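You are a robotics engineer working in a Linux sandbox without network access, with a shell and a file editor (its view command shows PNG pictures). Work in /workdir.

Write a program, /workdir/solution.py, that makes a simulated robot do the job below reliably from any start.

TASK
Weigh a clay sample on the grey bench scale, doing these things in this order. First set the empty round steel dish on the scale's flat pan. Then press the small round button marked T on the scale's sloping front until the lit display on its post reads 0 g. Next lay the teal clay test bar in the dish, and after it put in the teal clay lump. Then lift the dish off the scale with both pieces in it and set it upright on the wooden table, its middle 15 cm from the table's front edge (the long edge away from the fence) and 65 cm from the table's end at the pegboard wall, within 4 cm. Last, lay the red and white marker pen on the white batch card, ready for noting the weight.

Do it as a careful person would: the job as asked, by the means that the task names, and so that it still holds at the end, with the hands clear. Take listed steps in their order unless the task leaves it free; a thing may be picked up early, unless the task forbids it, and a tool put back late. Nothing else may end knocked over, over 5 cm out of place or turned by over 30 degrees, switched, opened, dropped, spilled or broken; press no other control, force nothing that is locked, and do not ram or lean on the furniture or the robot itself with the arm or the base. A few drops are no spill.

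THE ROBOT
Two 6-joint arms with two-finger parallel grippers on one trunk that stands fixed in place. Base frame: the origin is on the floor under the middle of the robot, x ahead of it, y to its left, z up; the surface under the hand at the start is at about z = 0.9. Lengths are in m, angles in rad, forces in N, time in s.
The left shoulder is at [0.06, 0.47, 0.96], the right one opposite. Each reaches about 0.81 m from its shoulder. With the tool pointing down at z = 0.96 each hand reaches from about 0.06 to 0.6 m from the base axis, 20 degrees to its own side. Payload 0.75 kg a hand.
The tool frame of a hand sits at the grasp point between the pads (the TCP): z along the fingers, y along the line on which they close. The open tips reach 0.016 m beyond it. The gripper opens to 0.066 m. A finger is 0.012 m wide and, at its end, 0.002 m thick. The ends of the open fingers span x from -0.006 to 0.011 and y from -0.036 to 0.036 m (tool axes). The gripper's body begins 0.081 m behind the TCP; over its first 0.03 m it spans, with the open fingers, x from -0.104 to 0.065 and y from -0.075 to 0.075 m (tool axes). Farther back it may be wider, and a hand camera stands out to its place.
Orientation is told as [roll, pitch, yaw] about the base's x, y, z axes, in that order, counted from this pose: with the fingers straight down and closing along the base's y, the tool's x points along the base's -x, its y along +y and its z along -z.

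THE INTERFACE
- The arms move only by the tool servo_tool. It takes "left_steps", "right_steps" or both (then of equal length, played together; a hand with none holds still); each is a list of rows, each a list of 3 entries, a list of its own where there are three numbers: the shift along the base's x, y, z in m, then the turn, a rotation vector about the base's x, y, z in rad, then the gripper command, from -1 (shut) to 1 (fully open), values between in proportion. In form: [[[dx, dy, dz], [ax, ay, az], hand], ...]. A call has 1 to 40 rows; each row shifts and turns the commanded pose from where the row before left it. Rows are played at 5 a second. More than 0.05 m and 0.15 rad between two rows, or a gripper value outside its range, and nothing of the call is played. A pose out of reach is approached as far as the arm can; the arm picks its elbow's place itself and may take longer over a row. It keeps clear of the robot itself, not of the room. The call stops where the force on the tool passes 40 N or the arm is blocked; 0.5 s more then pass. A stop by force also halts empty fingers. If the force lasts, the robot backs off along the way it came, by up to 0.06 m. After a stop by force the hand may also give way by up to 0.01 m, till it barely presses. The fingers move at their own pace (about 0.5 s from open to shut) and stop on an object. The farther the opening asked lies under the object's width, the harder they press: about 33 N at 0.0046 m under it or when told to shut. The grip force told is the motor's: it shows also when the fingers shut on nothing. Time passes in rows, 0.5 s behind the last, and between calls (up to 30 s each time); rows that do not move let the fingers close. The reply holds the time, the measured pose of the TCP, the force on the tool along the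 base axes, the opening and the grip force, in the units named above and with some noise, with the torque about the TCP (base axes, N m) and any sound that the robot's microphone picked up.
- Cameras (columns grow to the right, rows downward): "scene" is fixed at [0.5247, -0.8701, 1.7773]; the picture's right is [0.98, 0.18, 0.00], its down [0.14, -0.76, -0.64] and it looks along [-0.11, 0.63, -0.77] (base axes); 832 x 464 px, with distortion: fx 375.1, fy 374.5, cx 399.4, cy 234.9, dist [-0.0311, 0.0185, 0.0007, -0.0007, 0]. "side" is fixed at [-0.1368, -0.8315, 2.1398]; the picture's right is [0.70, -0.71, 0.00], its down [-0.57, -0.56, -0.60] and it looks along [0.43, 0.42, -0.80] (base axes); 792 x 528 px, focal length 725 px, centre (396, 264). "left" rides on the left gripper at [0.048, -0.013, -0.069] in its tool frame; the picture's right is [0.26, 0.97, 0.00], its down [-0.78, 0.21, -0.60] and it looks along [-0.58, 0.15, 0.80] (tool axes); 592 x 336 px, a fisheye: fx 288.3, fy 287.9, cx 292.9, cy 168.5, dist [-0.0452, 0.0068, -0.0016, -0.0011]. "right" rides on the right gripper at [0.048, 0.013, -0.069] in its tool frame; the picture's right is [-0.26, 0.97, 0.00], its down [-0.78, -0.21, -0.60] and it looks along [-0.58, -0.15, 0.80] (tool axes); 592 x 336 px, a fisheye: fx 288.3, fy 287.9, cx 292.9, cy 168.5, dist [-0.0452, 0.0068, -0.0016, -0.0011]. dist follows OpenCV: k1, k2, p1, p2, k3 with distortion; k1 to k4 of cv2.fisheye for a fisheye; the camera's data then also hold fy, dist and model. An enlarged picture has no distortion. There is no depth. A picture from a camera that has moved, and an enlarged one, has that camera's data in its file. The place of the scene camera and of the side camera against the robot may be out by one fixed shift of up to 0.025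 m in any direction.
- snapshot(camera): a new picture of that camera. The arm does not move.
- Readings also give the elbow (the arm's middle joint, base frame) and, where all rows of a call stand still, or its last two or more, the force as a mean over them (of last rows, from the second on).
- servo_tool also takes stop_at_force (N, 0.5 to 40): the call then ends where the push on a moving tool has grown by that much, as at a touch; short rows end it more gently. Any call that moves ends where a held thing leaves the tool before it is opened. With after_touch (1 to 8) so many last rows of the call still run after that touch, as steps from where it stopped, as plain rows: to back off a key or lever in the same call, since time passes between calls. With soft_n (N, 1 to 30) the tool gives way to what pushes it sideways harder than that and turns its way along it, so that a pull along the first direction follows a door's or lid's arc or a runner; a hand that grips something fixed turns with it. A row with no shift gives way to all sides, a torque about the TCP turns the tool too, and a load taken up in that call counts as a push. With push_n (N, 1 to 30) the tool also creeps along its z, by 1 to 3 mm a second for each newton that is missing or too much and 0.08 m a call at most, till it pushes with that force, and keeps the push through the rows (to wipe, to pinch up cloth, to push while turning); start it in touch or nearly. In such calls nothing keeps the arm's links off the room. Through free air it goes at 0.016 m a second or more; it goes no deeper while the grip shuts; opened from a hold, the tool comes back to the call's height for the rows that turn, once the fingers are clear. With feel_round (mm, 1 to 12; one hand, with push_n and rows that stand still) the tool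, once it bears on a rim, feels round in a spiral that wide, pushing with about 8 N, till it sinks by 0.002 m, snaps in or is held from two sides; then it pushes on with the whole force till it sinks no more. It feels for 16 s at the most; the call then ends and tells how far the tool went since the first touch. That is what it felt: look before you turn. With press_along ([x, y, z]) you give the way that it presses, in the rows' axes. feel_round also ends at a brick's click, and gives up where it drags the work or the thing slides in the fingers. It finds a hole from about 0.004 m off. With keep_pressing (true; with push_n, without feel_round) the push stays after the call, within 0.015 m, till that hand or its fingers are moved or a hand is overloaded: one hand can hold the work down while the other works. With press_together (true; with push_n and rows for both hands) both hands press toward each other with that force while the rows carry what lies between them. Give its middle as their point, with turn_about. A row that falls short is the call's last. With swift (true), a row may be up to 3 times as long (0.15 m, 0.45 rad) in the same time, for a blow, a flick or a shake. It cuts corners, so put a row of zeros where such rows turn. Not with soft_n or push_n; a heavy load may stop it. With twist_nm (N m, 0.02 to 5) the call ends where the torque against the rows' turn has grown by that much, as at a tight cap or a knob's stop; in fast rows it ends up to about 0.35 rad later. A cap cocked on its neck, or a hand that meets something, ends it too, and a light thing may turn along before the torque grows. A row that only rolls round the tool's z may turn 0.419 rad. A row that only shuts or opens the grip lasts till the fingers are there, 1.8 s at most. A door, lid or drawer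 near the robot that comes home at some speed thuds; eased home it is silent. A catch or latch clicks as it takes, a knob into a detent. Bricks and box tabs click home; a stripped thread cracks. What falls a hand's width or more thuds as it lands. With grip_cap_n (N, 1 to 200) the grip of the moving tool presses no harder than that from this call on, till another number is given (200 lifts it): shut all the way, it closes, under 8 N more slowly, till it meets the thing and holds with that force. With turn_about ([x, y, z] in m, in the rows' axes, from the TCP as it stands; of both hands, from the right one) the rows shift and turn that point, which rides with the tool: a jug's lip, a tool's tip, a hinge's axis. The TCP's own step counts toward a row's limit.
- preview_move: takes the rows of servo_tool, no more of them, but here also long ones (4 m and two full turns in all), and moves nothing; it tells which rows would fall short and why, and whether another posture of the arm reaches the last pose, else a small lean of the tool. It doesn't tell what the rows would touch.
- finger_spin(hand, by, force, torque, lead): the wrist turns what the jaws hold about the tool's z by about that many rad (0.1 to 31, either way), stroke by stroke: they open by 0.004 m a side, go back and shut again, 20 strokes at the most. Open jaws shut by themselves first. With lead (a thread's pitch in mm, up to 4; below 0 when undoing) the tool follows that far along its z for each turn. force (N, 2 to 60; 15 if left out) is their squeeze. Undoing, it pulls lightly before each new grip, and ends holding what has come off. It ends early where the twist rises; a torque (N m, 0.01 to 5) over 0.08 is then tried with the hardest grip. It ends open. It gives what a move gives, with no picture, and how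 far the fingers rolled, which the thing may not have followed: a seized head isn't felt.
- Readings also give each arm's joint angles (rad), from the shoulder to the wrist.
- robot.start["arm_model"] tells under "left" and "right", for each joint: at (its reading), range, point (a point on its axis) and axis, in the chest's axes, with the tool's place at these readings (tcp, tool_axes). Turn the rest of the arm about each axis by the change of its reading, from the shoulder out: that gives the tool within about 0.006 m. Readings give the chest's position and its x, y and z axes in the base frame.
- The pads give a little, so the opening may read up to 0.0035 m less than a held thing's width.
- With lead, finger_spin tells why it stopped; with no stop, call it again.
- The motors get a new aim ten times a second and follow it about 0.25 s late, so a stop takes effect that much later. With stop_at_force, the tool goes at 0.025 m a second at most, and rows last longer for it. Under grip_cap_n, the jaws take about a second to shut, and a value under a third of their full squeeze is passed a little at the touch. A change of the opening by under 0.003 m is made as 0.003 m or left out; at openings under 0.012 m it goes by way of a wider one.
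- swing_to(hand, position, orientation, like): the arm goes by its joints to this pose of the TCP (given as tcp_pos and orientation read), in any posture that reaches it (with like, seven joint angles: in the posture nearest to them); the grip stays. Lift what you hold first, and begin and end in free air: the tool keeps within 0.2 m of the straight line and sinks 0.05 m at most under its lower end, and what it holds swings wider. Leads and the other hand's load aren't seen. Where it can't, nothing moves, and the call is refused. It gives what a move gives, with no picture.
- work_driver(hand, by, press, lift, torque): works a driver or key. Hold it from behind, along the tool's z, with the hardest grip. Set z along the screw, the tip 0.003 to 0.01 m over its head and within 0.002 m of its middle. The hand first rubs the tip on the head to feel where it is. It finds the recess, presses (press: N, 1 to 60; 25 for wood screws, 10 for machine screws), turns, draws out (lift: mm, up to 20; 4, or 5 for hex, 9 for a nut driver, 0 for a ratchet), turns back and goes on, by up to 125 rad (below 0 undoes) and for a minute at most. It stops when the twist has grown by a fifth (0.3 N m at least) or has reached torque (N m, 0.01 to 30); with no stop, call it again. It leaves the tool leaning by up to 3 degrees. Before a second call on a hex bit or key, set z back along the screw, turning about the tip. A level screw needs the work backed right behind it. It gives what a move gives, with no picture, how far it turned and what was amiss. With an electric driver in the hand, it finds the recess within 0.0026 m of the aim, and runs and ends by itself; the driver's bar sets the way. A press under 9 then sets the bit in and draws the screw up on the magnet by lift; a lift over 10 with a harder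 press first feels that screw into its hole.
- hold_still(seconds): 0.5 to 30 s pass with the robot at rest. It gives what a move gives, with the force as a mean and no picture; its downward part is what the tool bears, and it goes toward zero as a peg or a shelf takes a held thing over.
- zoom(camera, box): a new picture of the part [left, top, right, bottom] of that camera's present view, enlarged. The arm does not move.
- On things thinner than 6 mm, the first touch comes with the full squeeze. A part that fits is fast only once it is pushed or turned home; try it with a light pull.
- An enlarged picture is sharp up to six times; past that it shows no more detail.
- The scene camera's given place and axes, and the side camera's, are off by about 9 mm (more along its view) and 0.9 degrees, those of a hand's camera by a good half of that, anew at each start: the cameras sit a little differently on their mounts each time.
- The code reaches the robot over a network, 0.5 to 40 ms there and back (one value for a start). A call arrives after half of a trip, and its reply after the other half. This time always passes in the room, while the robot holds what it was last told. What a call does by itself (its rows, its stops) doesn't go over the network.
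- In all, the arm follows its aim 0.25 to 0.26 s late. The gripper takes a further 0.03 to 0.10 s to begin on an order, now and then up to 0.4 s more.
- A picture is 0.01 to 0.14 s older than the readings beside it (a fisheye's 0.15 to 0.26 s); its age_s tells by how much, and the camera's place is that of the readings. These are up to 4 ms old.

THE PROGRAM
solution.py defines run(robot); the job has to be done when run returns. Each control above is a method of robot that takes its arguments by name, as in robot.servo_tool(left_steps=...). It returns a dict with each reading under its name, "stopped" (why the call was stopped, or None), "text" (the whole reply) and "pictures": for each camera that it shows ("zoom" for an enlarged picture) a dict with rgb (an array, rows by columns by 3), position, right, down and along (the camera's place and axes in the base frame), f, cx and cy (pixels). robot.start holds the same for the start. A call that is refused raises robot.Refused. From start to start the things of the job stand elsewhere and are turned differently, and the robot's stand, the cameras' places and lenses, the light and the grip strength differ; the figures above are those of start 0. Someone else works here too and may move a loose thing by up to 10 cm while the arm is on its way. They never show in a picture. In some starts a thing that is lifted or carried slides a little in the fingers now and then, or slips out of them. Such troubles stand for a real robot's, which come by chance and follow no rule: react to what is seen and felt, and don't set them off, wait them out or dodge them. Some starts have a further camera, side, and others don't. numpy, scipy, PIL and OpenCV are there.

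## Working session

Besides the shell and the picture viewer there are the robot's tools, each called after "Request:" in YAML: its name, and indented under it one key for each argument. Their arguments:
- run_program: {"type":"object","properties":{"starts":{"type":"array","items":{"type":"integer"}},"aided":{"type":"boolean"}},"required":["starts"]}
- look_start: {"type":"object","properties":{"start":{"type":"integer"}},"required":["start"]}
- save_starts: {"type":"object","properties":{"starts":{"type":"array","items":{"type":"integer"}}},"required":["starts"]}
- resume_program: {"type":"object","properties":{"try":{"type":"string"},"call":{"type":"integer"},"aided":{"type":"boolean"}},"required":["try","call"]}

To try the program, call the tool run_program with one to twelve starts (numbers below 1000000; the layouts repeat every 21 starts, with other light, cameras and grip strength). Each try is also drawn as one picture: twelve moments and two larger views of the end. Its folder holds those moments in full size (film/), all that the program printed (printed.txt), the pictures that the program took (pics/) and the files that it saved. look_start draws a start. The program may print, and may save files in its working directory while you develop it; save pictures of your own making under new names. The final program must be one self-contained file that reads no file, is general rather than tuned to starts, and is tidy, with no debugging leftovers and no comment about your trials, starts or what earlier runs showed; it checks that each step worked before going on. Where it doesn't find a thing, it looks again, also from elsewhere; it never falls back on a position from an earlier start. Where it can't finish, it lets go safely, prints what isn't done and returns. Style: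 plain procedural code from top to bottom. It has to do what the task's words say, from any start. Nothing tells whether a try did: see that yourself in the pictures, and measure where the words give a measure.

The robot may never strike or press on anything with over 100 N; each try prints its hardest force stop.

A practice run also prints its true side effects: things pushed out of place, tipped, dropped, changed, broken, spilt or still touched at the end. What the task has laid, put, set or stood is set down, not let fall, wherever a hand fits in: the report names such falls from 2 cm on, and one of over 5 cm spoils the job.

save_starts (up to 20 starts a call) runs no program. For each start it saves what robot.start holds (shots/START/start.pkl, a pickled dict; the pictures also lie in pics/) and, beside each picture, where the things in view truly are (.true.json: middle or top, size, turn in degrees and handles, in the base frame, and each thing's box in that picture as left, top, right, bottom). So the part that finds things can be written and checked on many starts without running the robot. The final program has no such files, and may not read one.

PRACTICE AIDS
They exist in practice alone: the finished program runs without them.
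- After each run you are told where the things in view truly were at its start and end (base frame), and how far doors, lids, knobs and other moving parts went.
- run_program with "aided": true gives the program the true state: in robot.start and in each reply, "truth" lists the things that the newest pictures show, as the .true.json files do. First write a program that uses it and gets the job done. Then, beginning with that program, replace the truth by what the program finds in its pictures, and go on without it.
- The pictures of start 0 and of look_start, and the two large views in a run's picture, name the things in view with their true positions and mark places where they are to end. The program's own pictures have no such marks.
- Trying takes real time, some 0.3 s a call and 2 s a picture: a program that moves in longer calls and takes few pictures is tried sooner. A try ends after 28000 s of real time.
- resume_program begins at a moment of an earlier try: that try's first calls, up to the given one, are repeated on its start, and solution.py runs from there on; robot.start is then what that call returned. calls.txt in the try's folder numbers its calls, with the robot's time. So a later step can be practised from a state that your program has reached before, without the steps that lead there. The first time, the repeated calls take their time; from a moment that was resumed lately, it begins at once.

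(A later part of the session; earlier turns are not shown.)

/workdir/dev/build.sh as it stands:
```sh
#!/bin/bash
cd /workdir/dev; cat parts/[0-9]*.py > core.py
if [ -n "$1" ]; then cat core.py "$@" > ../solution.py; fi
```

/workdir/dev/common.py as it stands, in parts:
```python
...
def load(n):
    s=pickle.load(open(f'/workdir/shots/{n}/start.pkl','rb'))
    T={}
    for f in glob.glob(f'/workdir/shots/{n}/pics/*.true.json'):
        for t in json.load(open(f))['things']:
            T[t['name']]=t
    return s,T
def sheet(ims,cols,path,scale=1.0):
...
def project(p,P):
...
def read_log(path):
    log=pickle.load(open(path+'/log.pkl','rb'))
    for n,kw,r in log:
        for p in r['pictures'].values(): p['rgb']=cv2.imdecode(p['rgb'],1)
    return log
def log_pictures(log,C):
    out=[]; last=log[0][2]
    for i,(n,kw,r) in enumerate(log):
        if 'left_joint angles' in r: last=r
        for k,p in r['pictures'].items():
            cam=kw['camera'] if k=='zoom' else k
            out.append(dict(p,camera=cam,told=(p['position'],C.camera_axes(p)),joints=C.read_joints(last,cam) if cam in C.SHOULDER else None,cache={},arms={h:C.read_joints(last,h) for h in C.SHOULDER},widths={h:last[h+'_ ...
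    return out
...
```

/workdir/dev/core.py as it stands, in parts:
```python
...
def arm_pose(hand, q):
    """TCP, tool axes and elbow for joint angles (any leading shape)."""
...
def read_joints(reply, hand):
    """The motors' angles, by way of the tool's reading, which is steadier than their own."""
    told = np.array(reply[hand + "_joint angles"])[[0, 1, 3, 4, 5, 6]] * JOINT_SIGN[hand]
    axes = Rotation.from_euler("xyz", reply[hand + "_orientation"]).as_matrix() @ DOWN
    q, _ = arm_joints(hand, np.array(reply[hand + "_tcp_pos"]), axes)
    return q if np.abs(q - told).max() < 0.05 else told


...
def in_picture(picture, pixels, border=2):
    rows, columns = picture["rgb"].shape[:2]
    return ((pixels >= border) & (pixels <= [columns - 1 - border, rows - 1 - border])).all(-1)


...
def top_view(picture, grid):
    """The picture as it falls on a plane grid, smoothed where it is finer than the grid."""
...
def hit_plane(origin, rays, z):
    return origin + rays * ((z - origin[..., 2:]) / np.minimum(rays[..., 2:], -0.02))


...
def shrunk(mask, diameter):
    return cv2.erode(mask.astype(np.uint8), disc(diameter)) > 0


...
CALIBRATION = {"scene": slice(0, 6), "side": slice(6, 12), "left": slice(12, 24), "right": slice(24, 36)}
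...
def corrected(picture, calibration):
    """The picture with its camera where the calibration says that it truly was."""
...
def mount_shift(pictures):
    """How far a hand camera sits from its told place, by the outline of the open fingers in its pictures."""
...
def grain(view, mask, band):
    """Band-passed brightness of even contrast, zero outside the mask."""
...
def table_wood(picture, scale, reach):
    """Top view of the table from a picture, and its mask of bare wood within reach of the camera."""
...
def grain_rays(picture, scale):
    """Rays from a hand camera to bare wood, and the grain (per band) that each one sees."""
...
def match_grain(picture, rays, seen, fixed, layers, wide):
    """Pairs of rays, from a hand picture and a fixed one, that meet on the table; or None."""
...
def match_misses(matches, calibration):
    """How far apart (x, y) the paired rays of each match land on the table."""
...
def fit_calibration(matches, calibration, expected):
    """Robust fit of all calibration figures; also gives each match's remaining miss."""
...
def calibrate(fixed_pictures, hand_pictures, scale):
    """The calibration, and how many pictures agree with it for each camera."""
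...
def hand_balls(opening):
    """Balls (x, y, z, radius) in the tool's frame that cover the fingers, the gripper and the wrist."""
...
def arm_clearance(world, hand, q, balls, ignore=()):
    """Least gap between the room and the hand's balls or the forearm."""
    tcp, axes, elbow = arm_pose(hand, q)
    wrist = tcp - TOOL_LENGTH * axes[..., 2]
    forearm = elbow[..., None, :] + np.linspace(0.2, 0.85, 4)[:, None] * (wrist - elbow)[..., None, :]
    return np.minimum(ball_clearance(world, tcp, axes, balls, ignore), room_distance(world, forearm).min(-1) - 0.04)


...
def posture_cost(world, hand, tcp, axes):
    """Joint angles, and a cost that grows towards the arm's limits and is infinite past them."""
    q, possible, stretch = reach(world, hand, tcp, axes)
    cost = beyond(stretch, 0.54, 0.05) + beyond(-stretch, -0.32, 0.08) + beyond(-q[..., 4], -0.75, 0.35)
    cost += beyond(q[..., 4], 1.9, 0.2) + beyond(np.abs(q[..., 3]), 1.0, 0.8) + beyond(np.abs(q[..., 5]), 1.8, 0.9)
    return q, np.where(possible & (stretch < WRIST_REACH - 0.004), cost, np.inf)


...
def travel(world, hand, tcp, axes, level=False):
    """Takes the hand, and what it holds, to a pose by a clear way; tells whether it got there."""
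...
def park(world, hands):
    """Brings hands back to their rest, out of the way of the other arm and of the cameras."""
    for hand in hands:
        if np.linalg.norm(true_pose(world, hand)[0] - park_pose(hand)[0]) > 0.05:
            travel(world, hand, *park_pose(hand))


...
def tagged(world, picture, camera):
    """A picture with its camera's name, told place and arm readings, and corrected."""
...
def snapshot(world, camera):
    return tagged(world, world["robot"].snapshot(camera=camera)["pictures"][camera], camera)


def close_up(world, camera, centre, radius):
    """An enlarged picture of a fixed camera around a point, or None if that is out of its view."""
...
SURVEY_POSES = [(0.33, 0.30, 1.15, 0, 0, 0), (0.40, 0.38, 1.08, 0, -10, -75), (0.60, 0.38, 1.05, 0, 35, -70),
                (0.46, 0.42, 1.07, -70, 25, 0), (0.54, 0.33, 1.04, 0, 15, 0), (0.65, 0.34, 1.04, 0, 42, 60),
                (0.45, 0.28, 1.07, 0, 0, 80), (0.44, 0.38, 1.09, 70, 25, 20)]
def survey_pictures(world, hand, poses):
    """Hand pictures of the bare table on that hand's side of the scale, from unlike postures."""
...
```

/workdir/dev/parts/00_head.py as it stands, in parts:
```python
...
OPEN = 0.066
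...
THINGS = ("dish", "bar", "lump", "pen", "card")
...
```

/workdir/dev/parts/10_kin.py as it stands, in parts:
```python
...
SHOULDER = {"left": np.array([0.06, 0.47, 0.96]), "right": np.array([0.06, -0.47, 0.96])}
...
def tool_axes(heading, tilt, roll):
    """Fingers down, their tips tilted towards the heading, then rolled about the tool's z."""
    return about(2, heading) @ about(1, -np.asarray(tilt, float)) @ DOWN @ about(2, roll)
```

View /workdir/view/a.png

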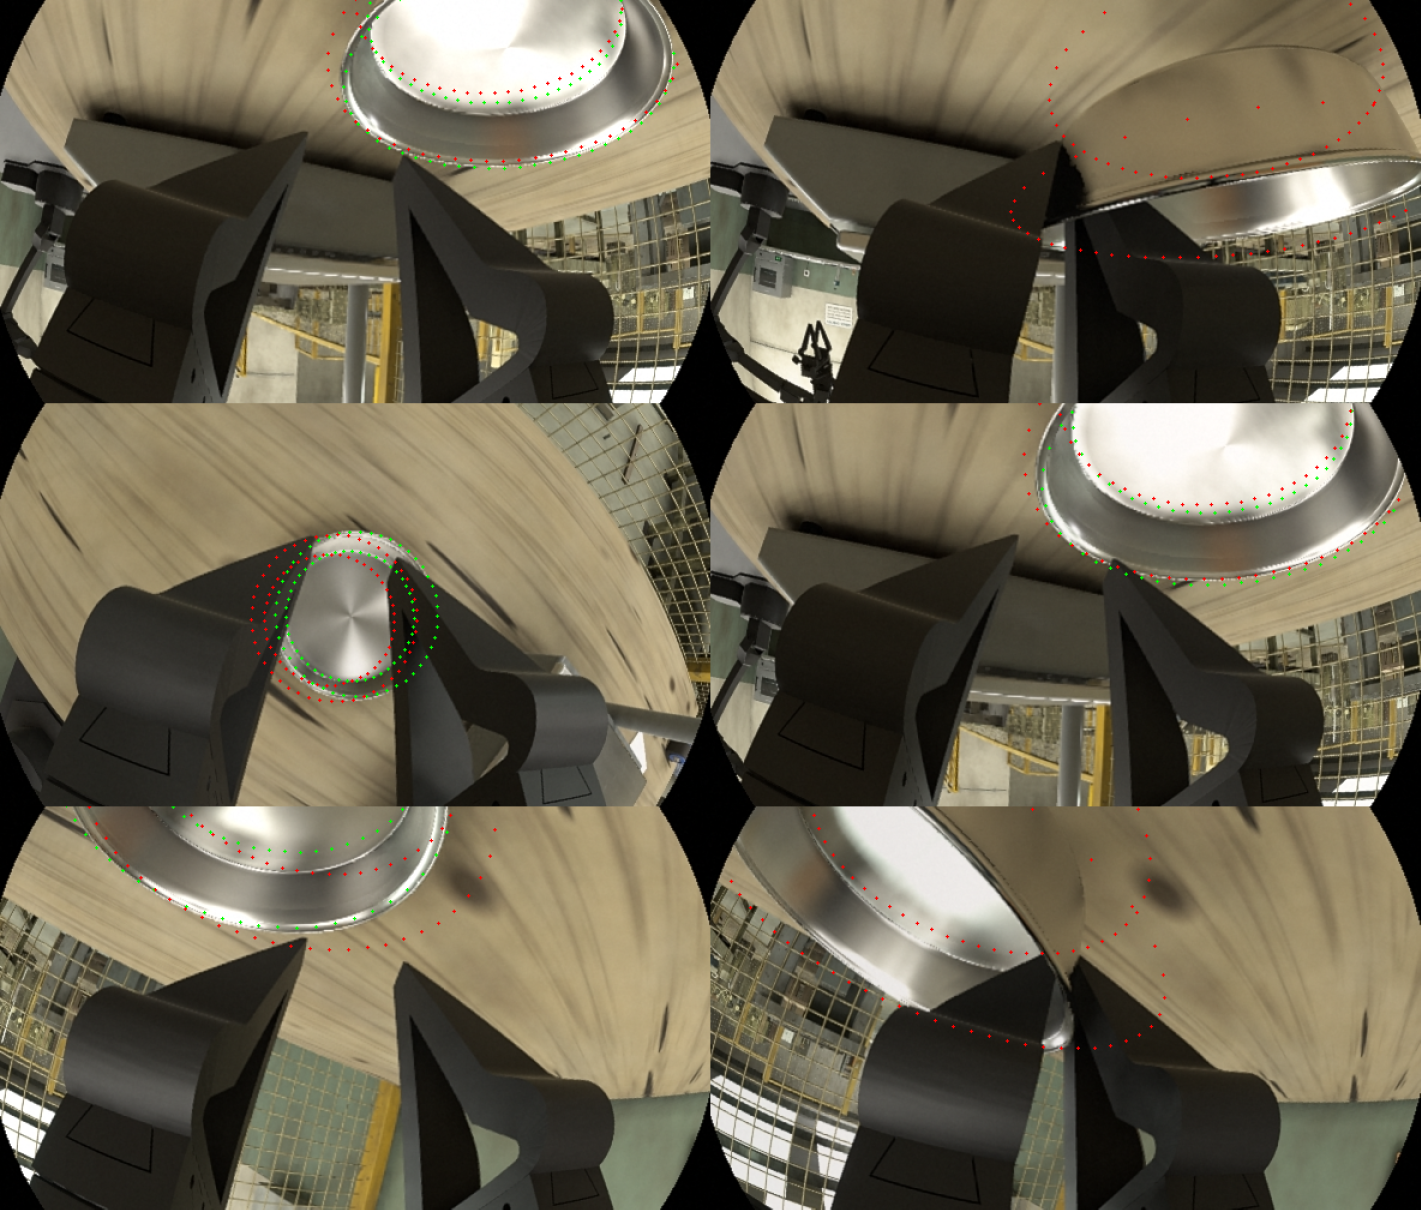

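```bash
cd /workdir/dev; cat > exp3.py <<'E'

def _run(robot):
    T={t['name']:t for t in robot.start['truth']}
    world = dict(dict.fromkeys(THINGS), robot=robot, reply=robot.start, calibration=np.zeros(36),
                 opening=dict.fromkeys(SHOULDER, OPEN), load=dict.fromkeys(SHOULDER), last={}, wood={}, clutter=[], end=0.65)
    world['fixed']={c:tagged(world,p,c) for c,p in robot.start['pictures'].items() if c not in SHOULDER}
    world['scale']=np.r_[T['bench scale pan']['top'][:2],0]
    world['clutter']=[(0.6,0,2.0,0.06)]
    park(world,SHOULDER)
    for c in world['fixed']:
        snapshot(world,c)
        for x in (0.42,0.72):
            for y in (-0.55,-0.33,0.3,0.55): close_up(world,c,np.array([x,world['scale'][1]+y,0.9]),0.16)
    rng=np.random.default_rng(int(1e4*abs(robot.start['right_tcp_pos'][0])))
    for h in SHOULDER:
        survey_pictures(world,h,SURVEY_POSES); n=0; side=np.sign(SHOULDER[h][1])
        for _ in range(20000):
            axes=tool_axes(rng.uniform(0,6.28),np.radians(rng.uniform(0,48)),rng.uniform(0,6.28))
            tcp=np.array([rng.uniform(0.3,0.8),world['scale'][1]+side*rng.uniform(0.25,0.6),rng.uniform(1.03,1.1)])
            q,cost=posture_cost(world,h,tcp,axes); along=axes@[-0.58,0,0.8]
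            hit=hit_plane(tcp+axes@[0.048,0,-0.069],along,0.9)
            if cost<3 and along[2]<-0.55 and 0.35<hit[0]<0.85 and 0.27<side*(hit[1]-world['scale'][1])<0.6 and arm_clearance(world,h,q,hand_balls(OPEN))>0.05 and travel(world,h,tcp,axes):
                snapshot(world,h); n+=1
                if n==30: break
        park(world,[h])
E
./build.sh rec.py exp3.py; python - <<'E'
import sys; sys.path.insert(0,'/workdir/dev')
from common import *
print([n for n in range(40) if 'side' in load(n)[0]['pictures']])
E
```

```text
[0, 1, 2, 3, 4, 5, 6, 7, 8, 9, 10, 11, 12, 13, 14, 15, 16, 17, 18, 19, 20, 21, 22, 23, 24, 25, 26, 27, 28, 29, 30, 31, 32, 33, 34, 35, 36, 37, 38, 39]
```

Request:
run_program:
  starts: [8,1,6,12]
  aided: true

```text
start 8: the program ran to its end; ended at 359 s after 174 calls; force stops 3, the hardest at 40 N; side effects: none; picture: runs/009_start8/film.png
truly, at the start (base frame, m): steel parts dish middle [0.546, 0.269, 0.921], turned -113.0 degrees; bench scale pan top [0.51, -0.066, 1.005], turned -90.0 degrees; bench scale tare button middle [0.346, -0.126, 0.964], slid to -0.0 (shut 0.0, open 0.002); clay test bar middle [0.52, -0.296, 0.912], turned -90.0 degrees; clay lump middle [0.458, -0.293, 0.909], turned -26.0 degrees; marker pen middle [0.559, -0.429, 0.909], turned -87.0 degrees; batch card middle [0.676, -0.337, 0.901], turned 73.0 degrees; bench scale middle [0.49, -0.066, 1.11], turned -90.0 degrees
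truly, at the end (base frame, m): steel parts dish middle [0.546, 0.269, 0.921], turned -113.0 degrees; bench scale pan top [0.51, -0.066, 1.005], turned -90.0 degrees; bench scale tare button middle [0.346, -0.126, 0.964], slid to -0.0 (shut 0.0, open 0.002); clay test bar middle [0.52, -0.296, 0.912], turned -90.0 degrees; clay lump middle [0.458, -0.293, 0.909], turned -26.0 degrees; side table top [0.585, 0.18, 0.9], turned -90.0 degrees; marker pen middle [0.559, -0.429, 0.909], turned -87.0 degrees; batch card middle [0.676, -0.337, 0.901], turned 73.0 degrees
truly, parts that move: bench scale tare button slides from 0 (shut) to 2 (open) mm: -0 at the start, -0 to -0 on the way, -0 at the end

start 1: the program ran to its end; ended at 360 s after 173 calls; force stops 0; side effects: none; picture: runs/009_start1/film.png
truly, at the start (base frame, m): steel parts dish middle [0.633, 0.264, 0.921], turned 0.0 degrees; bench scale pan top [0.542, -0.11, 1.005], turned -90.0 degrees; bench scale tare button middle [0.378, -0.17, 0.964], slid to -0.0 (shut 0.0, open 0.002); clay test bar middle [0.537, -0.373, 0.912], turned 30.0 degrees; clay lump middle [0.375, -0.33, 0.909], turned -136.0 degrees; side table top [0.585, 0.03, 0.9], turned -90.0 degrees; marker pen middle [0.45, -0.507, 0.909], turned 99.0 degrees; batch card middle [0.789, -0.434, 0.901], turned 18.0 degrees; bench scale middle [0.522, -0.11, 1.11], turned -90.0 degrees
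truly, at the end (base frame, m): steel parts dish middle [0.633, 0.264, 0.921], turned 0.0 degrees; bench scale pan top [0.542, -0.11, 1.005], turned -90.0 degrees; bench scale tare button middle [0.378, -0.17, 0.964], slid to -0.0 (shut 0.0, open 0.002); clay test bar middle [0.537, -0.373, 0.912], turned 30.0 degrees; clay lump middle [0.375, -0.33, 0.909], turned -136.0 degrees; side table top [0.585, 0.03, 0.9], turned -90.0 degrees; marker pen middle [0.45, -0.507, 0.909], turned 99.0 degrees; batch card middle [0.789, -0.434, 0.901], turned 18.0 degrees
truly, parts that move: bench scale tare button slides from 0 (shut) to 2 (open) mm: -0 at the start, -0 to -0 on the way, -0 at the end

start 6: the program ran to its end; ended at 347 s after 172 calls; force stops 0; side effects: none; picture: runs/009_start6/film.png
truly, at the start (base frame, m): steel parts dish middle [0.596, 0.263, 0.921], turned -21.0 degrees; bench scale pan top [0.56, -0.071, 1.005], turned -90.0 degrees; bench scale tare button middle [0.396, -0.131, 0.964], slid to -0.0 (shut 0.0, open 0.002); clay test bar middle [0.545, -0.352, 0.912], turned -11.0 degrees; clay lump middle [0.396, -0.327, 0.909], turned 83.0 degrees; side table top [0.635, 0.13, 0.9], turned -90.0 degrees; marker pen middle [0.492, -0.486, 0.909], turned -30.0 degrees; batch card middle [0.78, -0.333, 0.901], turned 86.0 degrees; bench scale middle [0.54, -0.071, 1.11], turned -90.0 degrees
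truly, at the end (base frame, m): steel parts dish middle [0.596, 0.263, 0.921], turned -21.0 degrees; bench scale pan top [0.56, -0.071, 1.005], turned -90.0 degrees; bench scale tare button middle [0.396, -0.131, 0.964], slid to -0.0 (shut 0.0, open 0.002); clay test bar middle [0.545, -0.352, 0.912], turned -11.0 degrees; clay lump middle [0.396, -0.327, 0.909], turned 83.0 degrees; side table top [0.635, 0.13, 0.9], turned -90.0 degrees; marker pen middle [0.492, -0.486, 0.909], turned -30.0 degrees; batch card middle [0.78, -0.333, 0.901], turned 86.0 degrees
truly, parts that move: bench scale tare button slides from 0 (shut) to 2 (open) mm: -0 at the start, -0 to -0 on the way, -0 at the end

start 12: the program ran to its end; ended at 377 s after 176 calls; force stops 0; side effects: none; picture: runs/009_start12/film.png
truly, at the start (base frame, m): steel parts dish middle [0.547, 0.346, 0.921], turned -88.0 degrees; bench scale pan top [0.51, 0.028, 1.005], turned -90.0 degrees; bench scale tare button middle [0.346, -0.032, 0.964], slid to -0.0 (shut 0.0, open 0.002); clay test bar middle [0.392, -0.215, 0.912], turned 52.0 degrees; clay lump middle [0.413, -0.328, 0.909], turned -159.0 degrees; marker pen middle [0.549, -0.365, 0.909], turned -159.0 degrees; batch card middle [0.778, -0.209, 0.901], turned 113.0 degrees; bench scale middle [0.49, 0.028, 1.11], turned -90.0 degrees
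truly, at the end (base frame, m): steel parts dish middle [0.547, 0.346, 0.921], turned -88.0 degrees; bench scale pan top [0.51, 0.028, 1.005], turned -90.0 degrees; bench scale tare button middle [0.346, -0.032, 0.964], slid to -0.0 (shut 0.0, open 0.002); clay test bar middle [0.392, -0.215, 0.912], turned 52.0 degrees; clay lump middle [0.413, -0.328, 0.909], turned -159.0 degrees; side table top [0.585, 0.13, 0.9], turned -90.0 degrees; marker pen middle [0.549, -0.365, 0.909], turned -159.0 degrees; batch card middle [0.778, -0.209, 0.901], turned 113.0 degrees
truly, parts that move: bench scale tare button slides from 0 (shut) to 2 (open) mm: -0 at the start, -0 to -0 on the way, -0 at the end
```

```bash
cd /workdir/dev; grep -B1 -A1 -E 'STOPPED|!!' ../runs/009_*/notes.txt | cut -c1-260; cat > t45.py <<'E'
from common import *
import core as C,sys
log=read_log(sys.argv[1])
for i,(n,kw,r) in enumerate(log):
    if r.get('stopped'):
        h='left' if 'left_steps' in kw else 'right'
        prev=[x[2] for x in log[:i] if h+'_tcp_pos' in x[2]][-1]
        rows=kw[h+'_steps']; print(i,h,len(rows),'dt',r['t']-prev['t'],'from',C.read_joints(prev,h),prev[h+'_tcp_pos'],'\n  at',C.read_joints(r,h),r[h+'_tcp_pos'],'aim',np.array(prev[h+'_tcp_pos'])+np.sum([x[0] for x in rows],0),r[h+'_force'],r[h+'_ft_torque'],'elbow',r[h+'_elbow'])
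E
python t45.py ../runs/009_start8
```

```text
../runs/009_start8/notes.txt-165  337s travel (from 164) True off mm [2.1 1.9 0.7] deg [ 1.3  1.4 -0.2] force [-17.8   5.6  -8.7]
../runs/009_start8/notes.txt:167  342s STOPPED stopped in row 24 (right hand): the force on the tool passed its limit at 40 N (the readings are from after the stop); the commanded pose is now the measured one
../runs/009_start8/notes.txt:168  343s STOPPED stopped in row 5 (right hand): the force on the tool passed its limit at 40 N (the readings are from after the stop); the commanded pose is now the measured one
../runs/009_start8/notes.txt:169  345s STOPPED stopped in row 5 (right hand): the force on the tool passed its limit at 40 N (the readings are from after the stop); the commanded pose is now the measured one
../runs/009_start8/notes.txt-169  345s travel (from 166) False off mm [19.4 10.4  3. ] deg [-8.2 -9.2 16.5] force [-6.8  5.9 -4.2]
167 right 25 dt 5.399999999999977 from [-0.251  0.363  1.119  0.287  1.814 -0.643] [0.4902, -0.5236, 1.0559] 
  at [-0.599  0.09   1.697  0.68   1.413  1.033] [0.4418, -0.58, 1.0321] aim [ 0.426 -0.592  1.032] [-9.0, 6.3, -6.1] [-0.01, -0.31, 0.04] elbow [0.132, -0.5191, 1.2531]
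168 right 6 dt 1.400000000000034 from [-0.599  0.09   1.697  0.68   1.413  1.033] [0.4418, -0.58, 1.0321] 
  at [-0.6    0.079  1.71   0.693  1.387  1.023] [0.444, -0.5808, 1.0336] aim [ 0.426 -0.592  1.032] [-7.4, 6.5, -5.1] [-0.13, -0.27, -0.02] elbow [0.1291, -0.517, 1.254]
169 right 6 dt 1.3999999999999773 from [-0.6    0.079  1.71   0.693  1.387  1.023] [0.444, -0.5808, 1.0336] 
  at [-0.603  0.069  1.722  0.705  1.366  1.017] [0.4453, -0.5812, 1.0351] aim [ 0.426 -0.592  1.032] [-6.8, 5.9, -4.2] [-0.14, -0.23, -0.13] elbow [0.126, -0.516, 1.2549]
```

```bash
cd /workdir/dev; sed -n '165,173p' ../runs/009_start8/calls.txt | cut -c1-300; ls ../runs/009_start8/film; python - <<'E'
from common import *
import core as C
log=read_log('/workdir/runs/009_start8')
for i in range(160,174):
    r=log[i][2]
    if 'right_force' in r: print(i,log[i][0],r['t'],C.read_joints(r,'right'),r['right_force'],r['right_ft_torque'],r['right_tcp_pos'])
F=[(np.linalg.norm(r[h+'_force']),h,C.read_joints(r,h)) for p in glob.glob('/workdir/runs/009*') for n,kw,r in read_log(p) for h in C.SHOULDER if n=='servo_tool' and h+'_steps' in kw]
F.sort(key=lambda f:-f[0])
for f in F[:8]: print(f)
print(np.percentile([f[0] for f in F],[50,90,99]))
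E
```

```text
165 341.0 s servo_tool
166 341.0 s snapshot
167 346.4 s servo_tool
168 347.8 s servo_tool
169 349.2 s servo_tool
170 354.6 s servo_tool
171 354.6 s snapshot
172 356.2 s servo_tool
173 356.2 s snapshot
00_0s.png
01_22s.png
02_47s.png
03_66s.png
04_86s.png
05_102s.png
06_136s.png
07_160s.png
08_196s.png
09_240s.png
10_318s.png
11_359s.png
161 servo_tool 333.6 [ 0.224 -0.316  1.892 -0.04   1.531  0.724] [12.7, 1.8, 6.7] [0.05, 0.38, 0.0] [0.326, -0.4178, 1.0625]
163 servo_tool 336.6 [0.006 0.013 1.582 0.581 1.357 1.231] [-12.9, 0.7, -4.6] [-0.18, 0.3, 0.22] [0.4615, -0.3604, 1.0875]
165 servo_tool 341.0 [-0.251  0.363  1.119  0.287  1.814 -0.643] [-17.8, 5.6, -8.7] [0.0, -0.36, -0.16] [0.4902, -0.5236, 1.0559]
167 servo_tool 346.4 [-0.599  0.09   1.697  0.68   1.413  1.033] [-9.0, 6.3, -6.1] [-0.01, -0.31, 0.04] [0.4418, -0.58, 1.0321]
168 servo_tool 347.8 [-0.6    0.079  1.71   0.693  1.387  1.023] [-7.4, 6.5, -5.1] [-0.13, -0.27, -0.02] [0.444, -0.5808, 1.0336]
169 servo_tool 349.2 [-0.603  0.069  1.722  0.705  1.366  1.017] [-6.8, 5.9, -4.2] [-0.14, -0.23, -0.13] [0.4453, -0.5812, 1.0351]
170 servo_tool 354.6 [-0.089  0.518  0.88  -0.374  1.95  -0.586] [-22.5, 1.7, -10.0] [0.09, -0.34, 0.1] [0.5051, -0.5781, 1.0595]
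172 servo_tool 356.2 [-0.07   0.422  1.141 -0.264  2.006 -0.695] [21.7, -1.9, 3.3] [-0.17, -0.35, 0.04] [0.4503, -0.5449, 1.0357]
(np.float64(35.94913072662536), 'right', array([ 0.418,  0.592,  0.612, -0.095,  2.115,  1.381]))
(np.float64(35.94022815731698), 'right', array([-0.087,  0.631,  0.654,  0.016,  1.834, -0.933]))
(np.float64(35.6011235777749), 'right', array([-0.593,  0.62 ,  0.488,  0.273,  2.204, -0.785]))
(np.float64(35.59002669288125), 'right', array([ 0.422,  0.588,  0.619, -0.098,  2.121,  1.419]))
(np.float64(35.16489726986274), 'right', array([-0.529,  0.564,  0.739,  0.048,  1.951, -0.823]))
(np.float64(34.537660604042074), 'right', array([-0.37 ,  0.582,  0.602,  0.03 ,  1.981, -1.764]))
(np.float64(34.20555510439788), 'right', array([-0.134,  0.579,  0.74 ,  0.165,  1.54 , -2.445]))
(np.float64(34.05231269679051), 'left', array([-0.282,  0.618,  0.693,  0.255,  1.888, -2.073]))
[19.127 27.328 35.454]
```

```bash
cd /workdir/dev; cat > ../solution.py <<'E'
import cv2, numpy as np
def run(robot):
    a=robot.snapshot(camera='scene')['pictures']['scene']['rgb']
    b=robot.snapshot(camera='side')['pictures']['side']['rgb']
    c=robot.snapshot(camera='right')['pictures']['right']['rgb']
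    for k in range(6):
        r=robot.servo_tool(right_steps=[[[-0.003,-0.002,0],[0.025,0.028,-0.05],1]])
        print(r['stopped'],r['right_tcp_pos'],r['right_joint angles'],r['right_force'],r['right_ft_torque'])
E
python - <<'E'
from common import *
log=read_log('/workdir/runs/009_start8')
for i in (167,168): print(np.round([np.r_[r[0],r[1]] for r in log[i][1]['right_steps']],3)[-6:])
E
```

```text
[[-0.003 -0.003 -0.001  0.038  0.032 -0.098]
 [-0.003 -0.003 -0.001  0.039  0.032 -0.098]
 [-0.003 -0.003 -0.001  0.041  0.032 -0.097]
 [-0.003 -0.003 -0.001  0.042  0.032 -0.096]
 [-0.002 -0.002 -0.001  0.029  0.021 -0.064]
 [-0.001 -0.001 -0.     0.015  0.011 -0.032]]
[[-0.001 -0.001  0.     0.01   0.01  -0.027]
 [-0.003 -0.002  0.     0.02   0.02  -0.053]
 [-0.004 -0.003  0.     0.03   0.03  -0.08 ]
 [-0.004 -0.003 -0.     0.031  0.029 -0.079]
 [-0.003 -0.002 -0.     0.021  0.019 -0.053]
 [-0.001 -0.001 -0.     0.011  0.01  -0.026]]
```

Request:
resume_program:
  try: "runs/009_start8"
  call: 167
  aided: true

```text
start 8: the program ran to its end; ended at 352 s after 9 calls; force stops 2, the hardest at 40 N; side effects: metal frame is still touched; picture: runs/010_start8/film.png
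truly, at the start (base frame, m): steel parts dish middle [0.546, 0.269, 0.921], turned -113.0 degrees; bench scale pan top [0.51, -0.066, 1.005], turned -90.0 degrees; bench scale tare button middle [0.346, -0.126, 0.964], slid to -0.0 (shut 0.0, open 0.002); clay test bar middle [0.52, -0.296, 0.912], turned -90.0 degrees; clay lump middle [0.458, -0.293, 0.909], turned -26.0 degrees; marker pen middle [0.559, -0.429, 0.909], turned -87.0 degrees; batch card middle [0.676, -0.337, 0.901], turned 73.0 degrees; bench scale middle [0.49, -0.066, 1.11], turned -90.0 degrees
truly, at the end (base frame, m): steel parts dish middle [0.546, 0.269, 0.921], turned -113.0 degrees; bench scale pan top [0.51, -0.066, 1.005], turned -90.0 degrees; bench scale tare button middle [0.346, -0.126, 0.964], slid to -0.0 (shut 0.0, open 0.002); clay test bar middle [0.52, -0.296, 0.912], turned -90.0 degrees; clay lump middle [0.458, -0.293, 0.909], turned -26.0 degrees; marker pen middle [0.559, -0.429, 0.909], turned -87.0 degrees; batch card middle [0.676, -0.337, 0.901], turned 73.0 degrees; tape measure middle [0.78, -0.506, 0.933], turned -90.0 degrees
truly, parts that move: bench scale tare button slides from 0 (shut) to 2 (open) mm: -0 at the start, -0 to -0 on the way, -0 at the end
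None [0.4417, -0.5801, 1.0325] [-0.599, 0.093, 0.0, 1.695, 0.679, 1.415, 1.037] [2.5, 1.8, -0.3] [-0.84, 0.31, 1.02]
None [0.4418, -0.5804, 1.033] [-0.6, 0.093, 0.0, 1.695, 0.684, 1.415, 1.037] [16.1, -4.0, 4.8] [-1.37, 1.04, 2.48]
stopped in row 1 (right hand): the arm was blocked (hand on something outside); the commanded pose is now the measured one [0.4423, -0.58, 1.0338] [-0.6, 0.093, 0.0, 1.693, 0.689, 1.415, 1.033] [-0.4, 1.8, -1.3] [-0.03, -0.08, -0.02]
None [0.4424, -0.5801, 1.0339] [-0.6, 0.093, 0.0, 1.693, 0.689, 1.415, 1.037] [13.3, -5.6, 5.7] [-0.77, 0.87, 1.41]
None [0.4425, -0.5802, 1.0342] [-0.602, 0.091, 0.0, 1.693, 0.691, 1.415, 1.037] [19.5, -7.2, 6.5] [-1.33, 1.06, 2.29]
stopped in row 1 (right hand): the force on the tool passed its limit at 40 N (the readings are from after the stop); the commanded pose is now the measured one [0.4438, -0.5799, 1.036] [-0.604, 0.089, 0.0, 1.696, 0.703, 1.408, 1.03] [-2.7, 3.1, -1.6] [-0.18, -0.29, -0.25]
```

```bash
cd /workdir/dev; ls ../runs/010_start8/pics; python - <<'E'
from common import *
f=sorted(glob.glob('/workdir/runs/010_start8/pics/*.png'))
ims=[cv2.imread(x)[:,:,::-1] for x in f if 'left' not in x][-3:]
sheet(ims,2,'/workdir/view/a.png')
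E
```

```text
203_scene.json
203_scene.png
204_side.json
204_side.png
205_right.json
205_right.png
```

View /workdir/view/a.png

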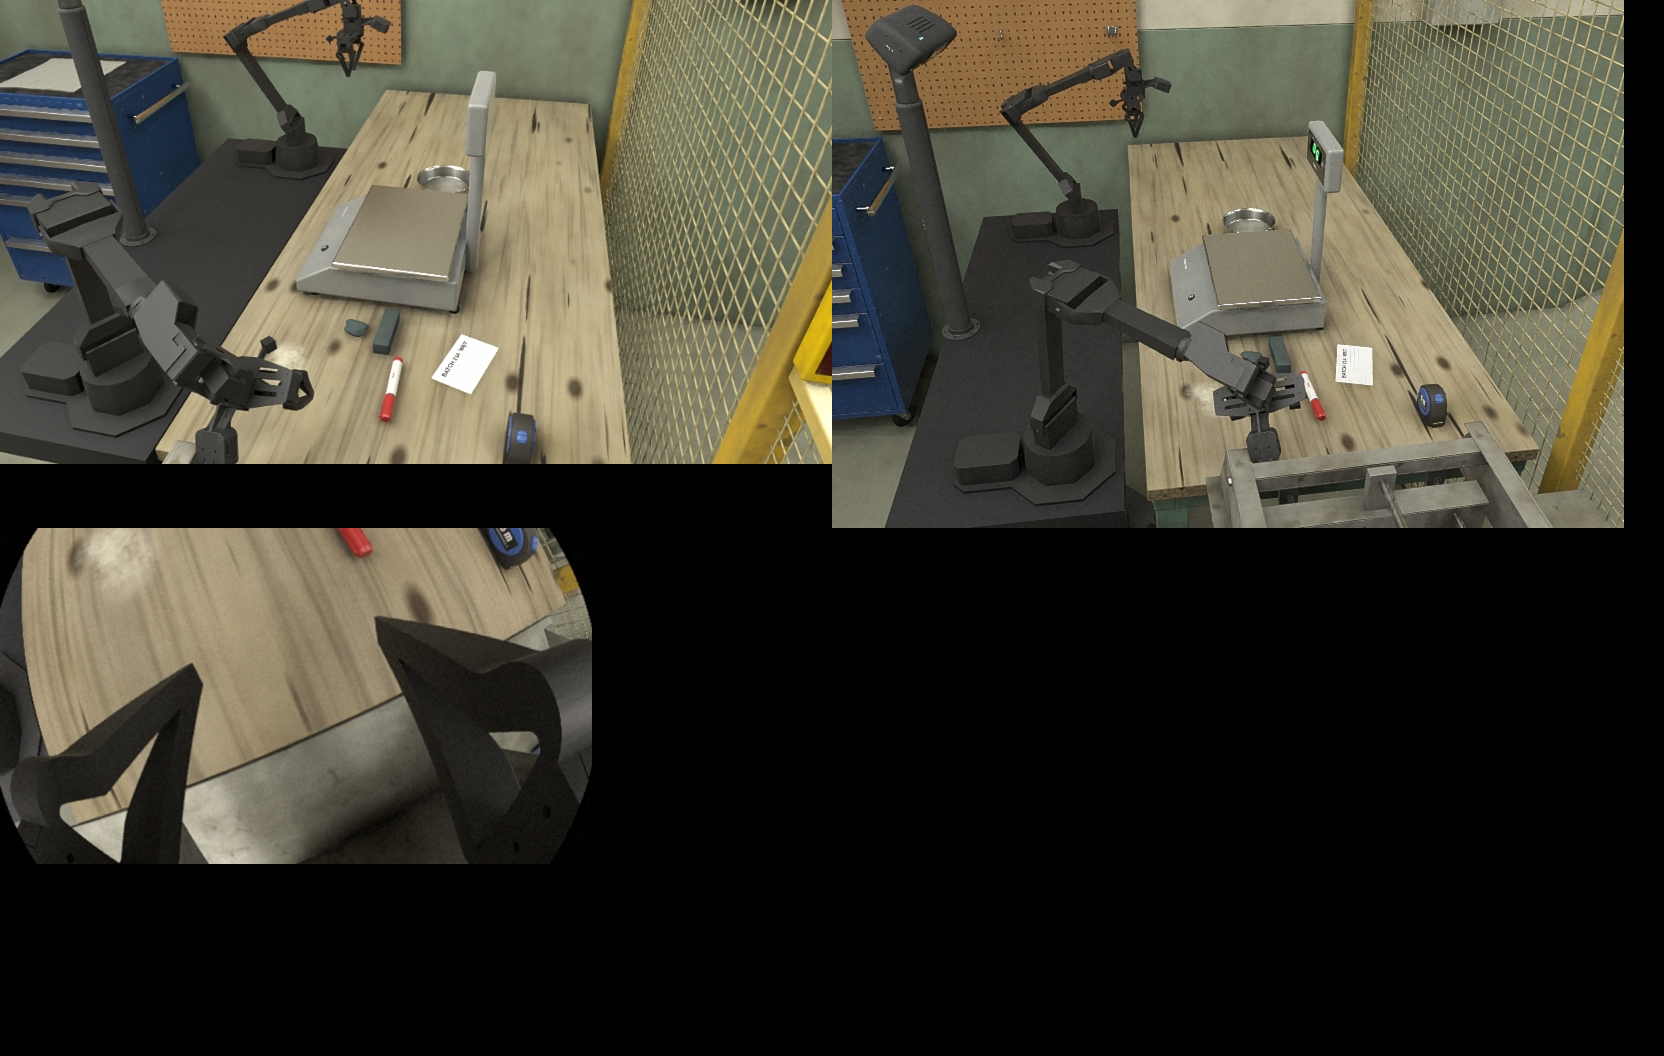

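```bash
cd /workdir/dev; python - <<'E'
from common import *
import core as C
def cam(f):
    j=json.load(open(f)); return {k:np.array(v) if isinstance(v,list) else v for k,v in j.items()}
s=cam('/workdir/runs/010_start8/pics/204_side.json'); c=cam('/workdir/runs/010_start8/pics/203_scene.json')
def ray(p,u,v): return p['along']+p['right']*(u-p['cx'])/p['f']+p['down']*(v-p['cy'])/p['f']
for z in (0.9,1.0,1.1,1.15,1.2,1.25):
    print(z,[C.hit_plane(s['position'],ray(s,u,v),z)[:2] for u,v in ((393,451),(412,449),(636,424),(655,422),(414,462),(640,440))],[C.hit_plane(c['position'],ray(c,u,v),z)[:2] for u,v in ((176,441),(197,446))])
q=np.array([-0.599,0.09,1.697,0.68,1.413,1.033]); t,a,e=C.arm_pose('right',q); b=C.hand_balls(0.066); print((t+b[:,:3]@a.T)[-7:])
ims=[cv2.resize(load(n)[0]['pictures']['side']['rgb'],None,fx=0.5,fy=0.5,interpolation=cv2.INTER_AREA) for n in (0,2,3,4,6,12,15,17,19,20,29,36)]
sheet(ims,4,'/workdir/view/a.png')
E
```

```text
0.9 [array([ 0.36 , -0.536]), array([ 0.396, -0.536]), array([ 0.839, -0.532]), array([ 0.879, -0.532]), array([ 0.394, -0.568]), array([ 0.829, -0.574])] [array([ 0.251, -0.586]), array([ 0.287, -0.588])]
1.0 [array([ 0.347, -0.633]), array([ 0.379, -0.633]), array([ 0.778, -0.63 ]), array([ 0.813, -0.63 ]), array([ 0.378, -0.663]), array([ 0.768, -0.668])] [array([ 0.309, -0.653]), array([ 0.341, -0.655])]
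1.1 [array([ 0.333, -0.731]), array([ 0.362, -0.731]), array([ 0.716, -0.728]), array([ 0.748, -0.728]), array([ 0.361, -0.757]), array([ 0.708, -0.761])] [array([ 0.367, -0.719]), array([ 0.394, -0.721])]
1.15 [array([ 0.326, -0.779]), array([ 0.353, -0.779]), array([ 0.686, -0.777]), array([ 0.715, -0.777]), array([ 0.352, -0.804]), array([ 0.678, -0.808])] [array([ 0.396, -0.753]), array([ 0.421, -0.754])]
1.2 [array([ 0.32 , -0.828]), array([ 0.345, -0.828]), array([ 0.655, -0.826]), array([ 0.682, -0.826]), array([ 0.344, -0.851]), array([ 0.647, -0.855])] [array([ 0.425, -0.786]), array([ 0.448, -0.787])]
1.25 [array([ 0.313, -0.877]), array([ 0.336, -0.877]), array([ 0.624, -0.875]), array([ 0.65 , -0.875]), array([ 0.335, -0.898]), array([ 0.617, -0.902])] [array([ 0.454, -0.82 ]), array([ 0.474, -0.821])]
[[ 0.387 -0.712  1.058]
 [ 0.408 -0.718  1.063]
 [ 0.386 -0.698  1.078]
 [ 0.407 -0.704  1.083]
 [ 0.403 -0.64   1.122]
 [ 0.387 -0.663  1.158]
 [ 0.374 -0.684  1.189]]
```

View /workdir/view/a.png

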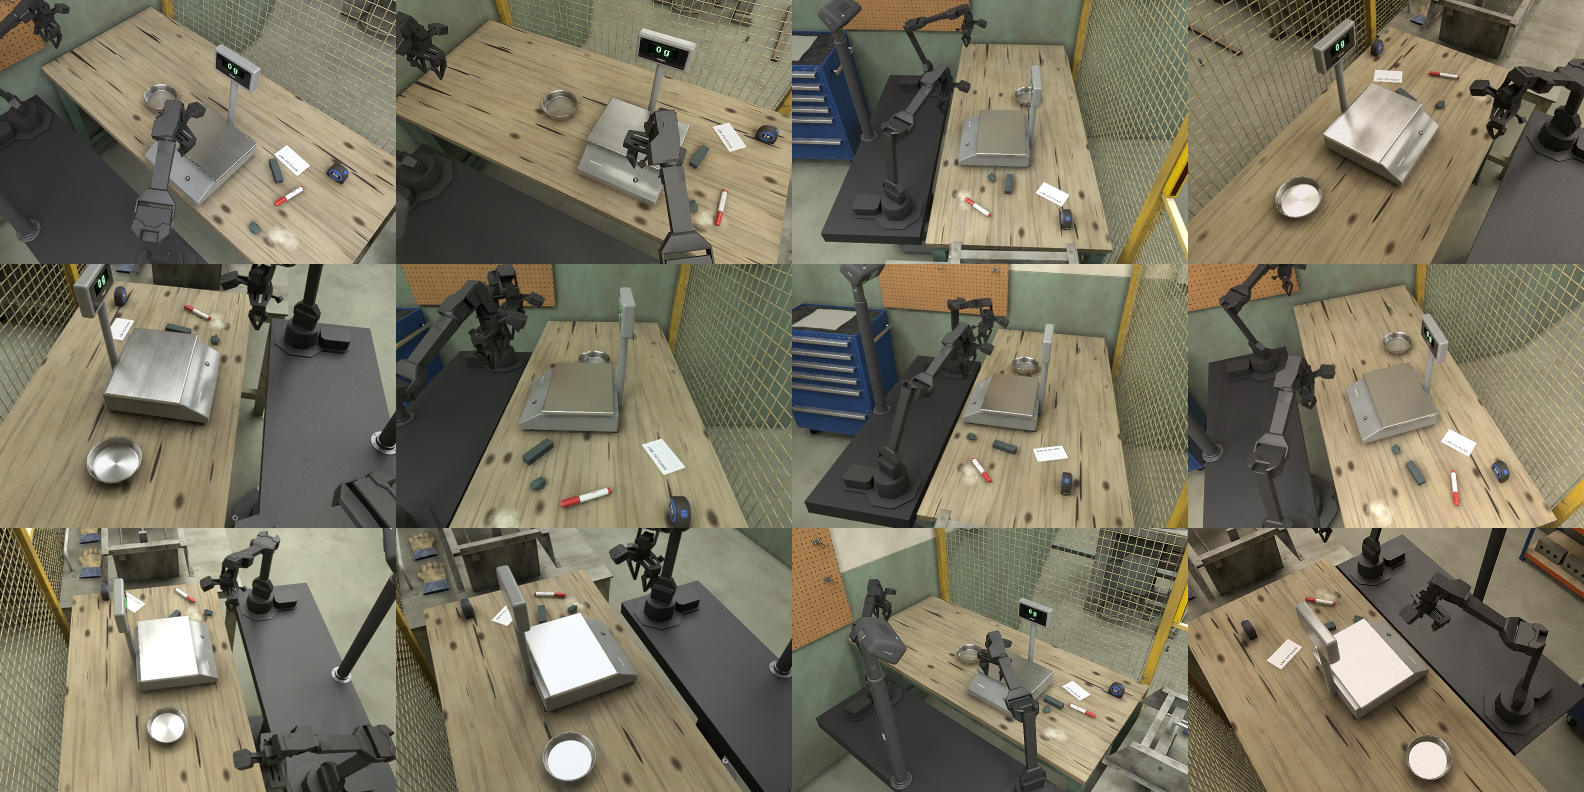

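```bash
cd /workdir/dev; export OMP_NUM_THREADS=1 OPENBLAS_NUM_THREADS=1; cat > t46.py <<'E'
from common import *
import core as C, sys, time
from multiprocessing import Pool
cv2.setNumThreads(1)
def mosaic_map(whole,zooms,scale):
    view,mask=C.table_wood(whole,scale,3.0); best=np.zeros(mask.shape)
    for z in zooms:
        ok=C.in_picture(z,C.project(z,C.TABLE_MAP),3); v=C.top_view(z,C.TABLE_MAP)
        m=ok&mask
        if m.sum()>500:
            gain=np.median(view[m],0)/np.median(v[m],0); view[ok]=(v*gain)[ok]
    layers=[C.grain(view,mask,b) for b in C.GRAIN_BANDS]
    return [np.dstack([g,*np.gradient(g,C.MAP_STEP),C.shrunk(mask,3)]).astype(np.float32) for g in layers],view
def one(path):
    n=int(path.split('start')[1]); log=read_log(path); P=[p for p in log_pictures(log,C) if p['call']>0]; T=load(n)[1]
    scale=np.r_[T['bench scale pan']['top'][:2],0]
    fixed=[p for p in P if p['kind']=='snapshot' and p['camera'] not in C.SHOULDER]; H={h:[p for p in P if p['camera']==h] for h in C.SHOULDER}
    cal0,ag=C.calibrate(fixed,H['left'][:8]+H['right'][:8],scale); cal=cal0
    expected=np.zeros(36)
    for h in H: expected[C.CALIBRATION[h]][6:9]=C.mount_shift(H[h])
    for it in range(2):
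        F=[C.corrected(p,cal) for p in fixed]
        maps=[mosaic_map(f,[C.corrected(z,cal) for z in P if z['kind']=='zoom' and z['camera']==f['camera']],scale) for f in F]
        if n==8 and it==0: sheet([m[1].astype(np.uint8) for m in maps]+[C.top_view(F[0],C.TABLE_MAP).astype(np.uint8)],1,'/workdir/view/a.png')
        M=[]
        for p in [C.corrected(p,cal) for h in H for p in H[h]]:
            seen=C.grain_rays(p,scale)
            if seen: M+=[C.match_grain(p,*seen,f,m[0],False) for f,m in zip(F,maps)]
        M=[m for m in M if m]
        cal,size=C.fit_calibration(M,cal,expected)
    s0=np.sqrt((C.match_misses(M,cal0)**2).sum(-1).mean(-1)); s1=np.sqrt((C.match_misses(M,cal)**2).sum(-1).mean(-1))
    print(n,ag,len(M),'fit',np.percentile([m['fit'] for m in M],[10,50,90]),'miss survey-cal',np.percentile(s0*1e3,[50,80,95]),'all-cal',np.percentile(s1*1e3,[50,80,95]))
    for h in H: print('  ',h,np.degrees(cal0[C.CALIBRATION[h]][:6]),np.degrees(cal[C.CALIBRATION[h]][:6]),np.degrees(cal0[C.CALIBRATION[h]][9:]),np.degrees(cal[C.CALIBRATION[h]][9:]))
    slim={}
    def sl(p):
        if id(p) not in slim: slim[id(p)]={k:v for k,v in p.items() if k not in('rgb','cache')}
        return slim[id(p)]
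    moves={p['call']:[C.read_joints(r,p['camera']) for _,kw,r in log[:p['call']] if p['camera']+'_steps' in kw][-2:] for h in H for p in H[h]}
    pickle.dump(dict(M=[dict(m,pictures=tuple(sl(p) for p in m['pictures'])) for m in M],cal=cal,cal0=cal0,expected=expected,moves=moves),open(path+'/wide.pkl','wb'))
if __name__=='__main__':
    with Pool(2) as p: p.map(one,sorted(glob.glob('/workdir/runs/009_*')),1)
E
time python t46.py
```

```text
1 {'scene': 16, 'side': 14, 'left': 8, 'right': 8} 144 fit [0.779 0.877 0.923] miss survey-cal [2.932 4.061 5.733] all-cal [2.297 3.178 4.493]
   left [ 0.764  0.054  0.293 -0.197  0.931  1.645] [ 0.932  0.289 -0.2    0.041  1.243  1.732] [ 0.145 -0.063  0.062] [0.272 0.027 0.067]
   right [ 0.551 -0.135  0.42   0.858 -2.508  2.091] [ 0.615  0.368 -0.386  0.778 -2.135  2.191] [-0.146  0.413  0.069] [-0.381  0.309  0.079]
8 {'scene': 15, 'side': 13, 'left': 8, 'right': 7} 144 fit [0.797 0.877 0.928] miss survey-cal [3.023 4.723 7.37 ] all-cal [2.108 3.087 4.621]
   left [-0.146 -0.358  1.063 -1.639 -3.194 -3.696] [-0.216  0.613 -0.448 -1.714 -2.522 -3.459] [ 0.002 -0.813 -0.12 ] [ 0.104 -0.709 -0.105]
   right [-0.23  -0.031  0.186 -0.701  0.534 -4.584] [-0.69  -0.17   0.273 -0.83   0.608 -4.872] [ 0.119  0.332 -0.16 ] [-0.103  0.199 -0.16 ]
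12 {'scene': 16, 'side': 14, 'left': 8, 'right': 8} 141 fit [0.801 0.896 0.947] miss survey-cal [4.012 5.933 9.347] all-cal [3.249 4.426 5.505]
   left [ 0.461 -0.85   1.92  -0.555  0.09   1.759] [ 0.803  0.044  0.344 -0.527  0.986  1.893] [-0.71  -0.521  0.041] [-0.672 -0.494  0.054]
   right [ 2.29  -0.281  0.776 -4.832 -1.911 -2.495] [ 2.244  0.63  -0.742 -4.743 -1.433 -2.674] [ 0.68  -0.624 -0.084] [ 0.499 -0.528 -0.092]
6 {'scene': 15, 'side': 14, 'left': 8, 'right': 8} 141 fit [0.786 0.883 0.922] miss survey-cal [ 4.825  6.635 10.596] all-cal [3.49  4.707 6.712]
   left [-1.521 -0.624  1.543  4.215 -1.634  1.402] [-1.613  0.311 -0.027  4.007 -0.911  1.505] [-0.502  0.137  0.039] [-0.331 -0.002  0.031]
   right [ 0.189 -0.401  1.214  0.775 -0.658  1.513] [-0.455  0.228  0.023  0.58   0.064  0.969] [0.335 0.433 0.033] [0.115 0.118 0.011]
real	2m46.149s
user	5m10.719s
sys	0m15.282s
```

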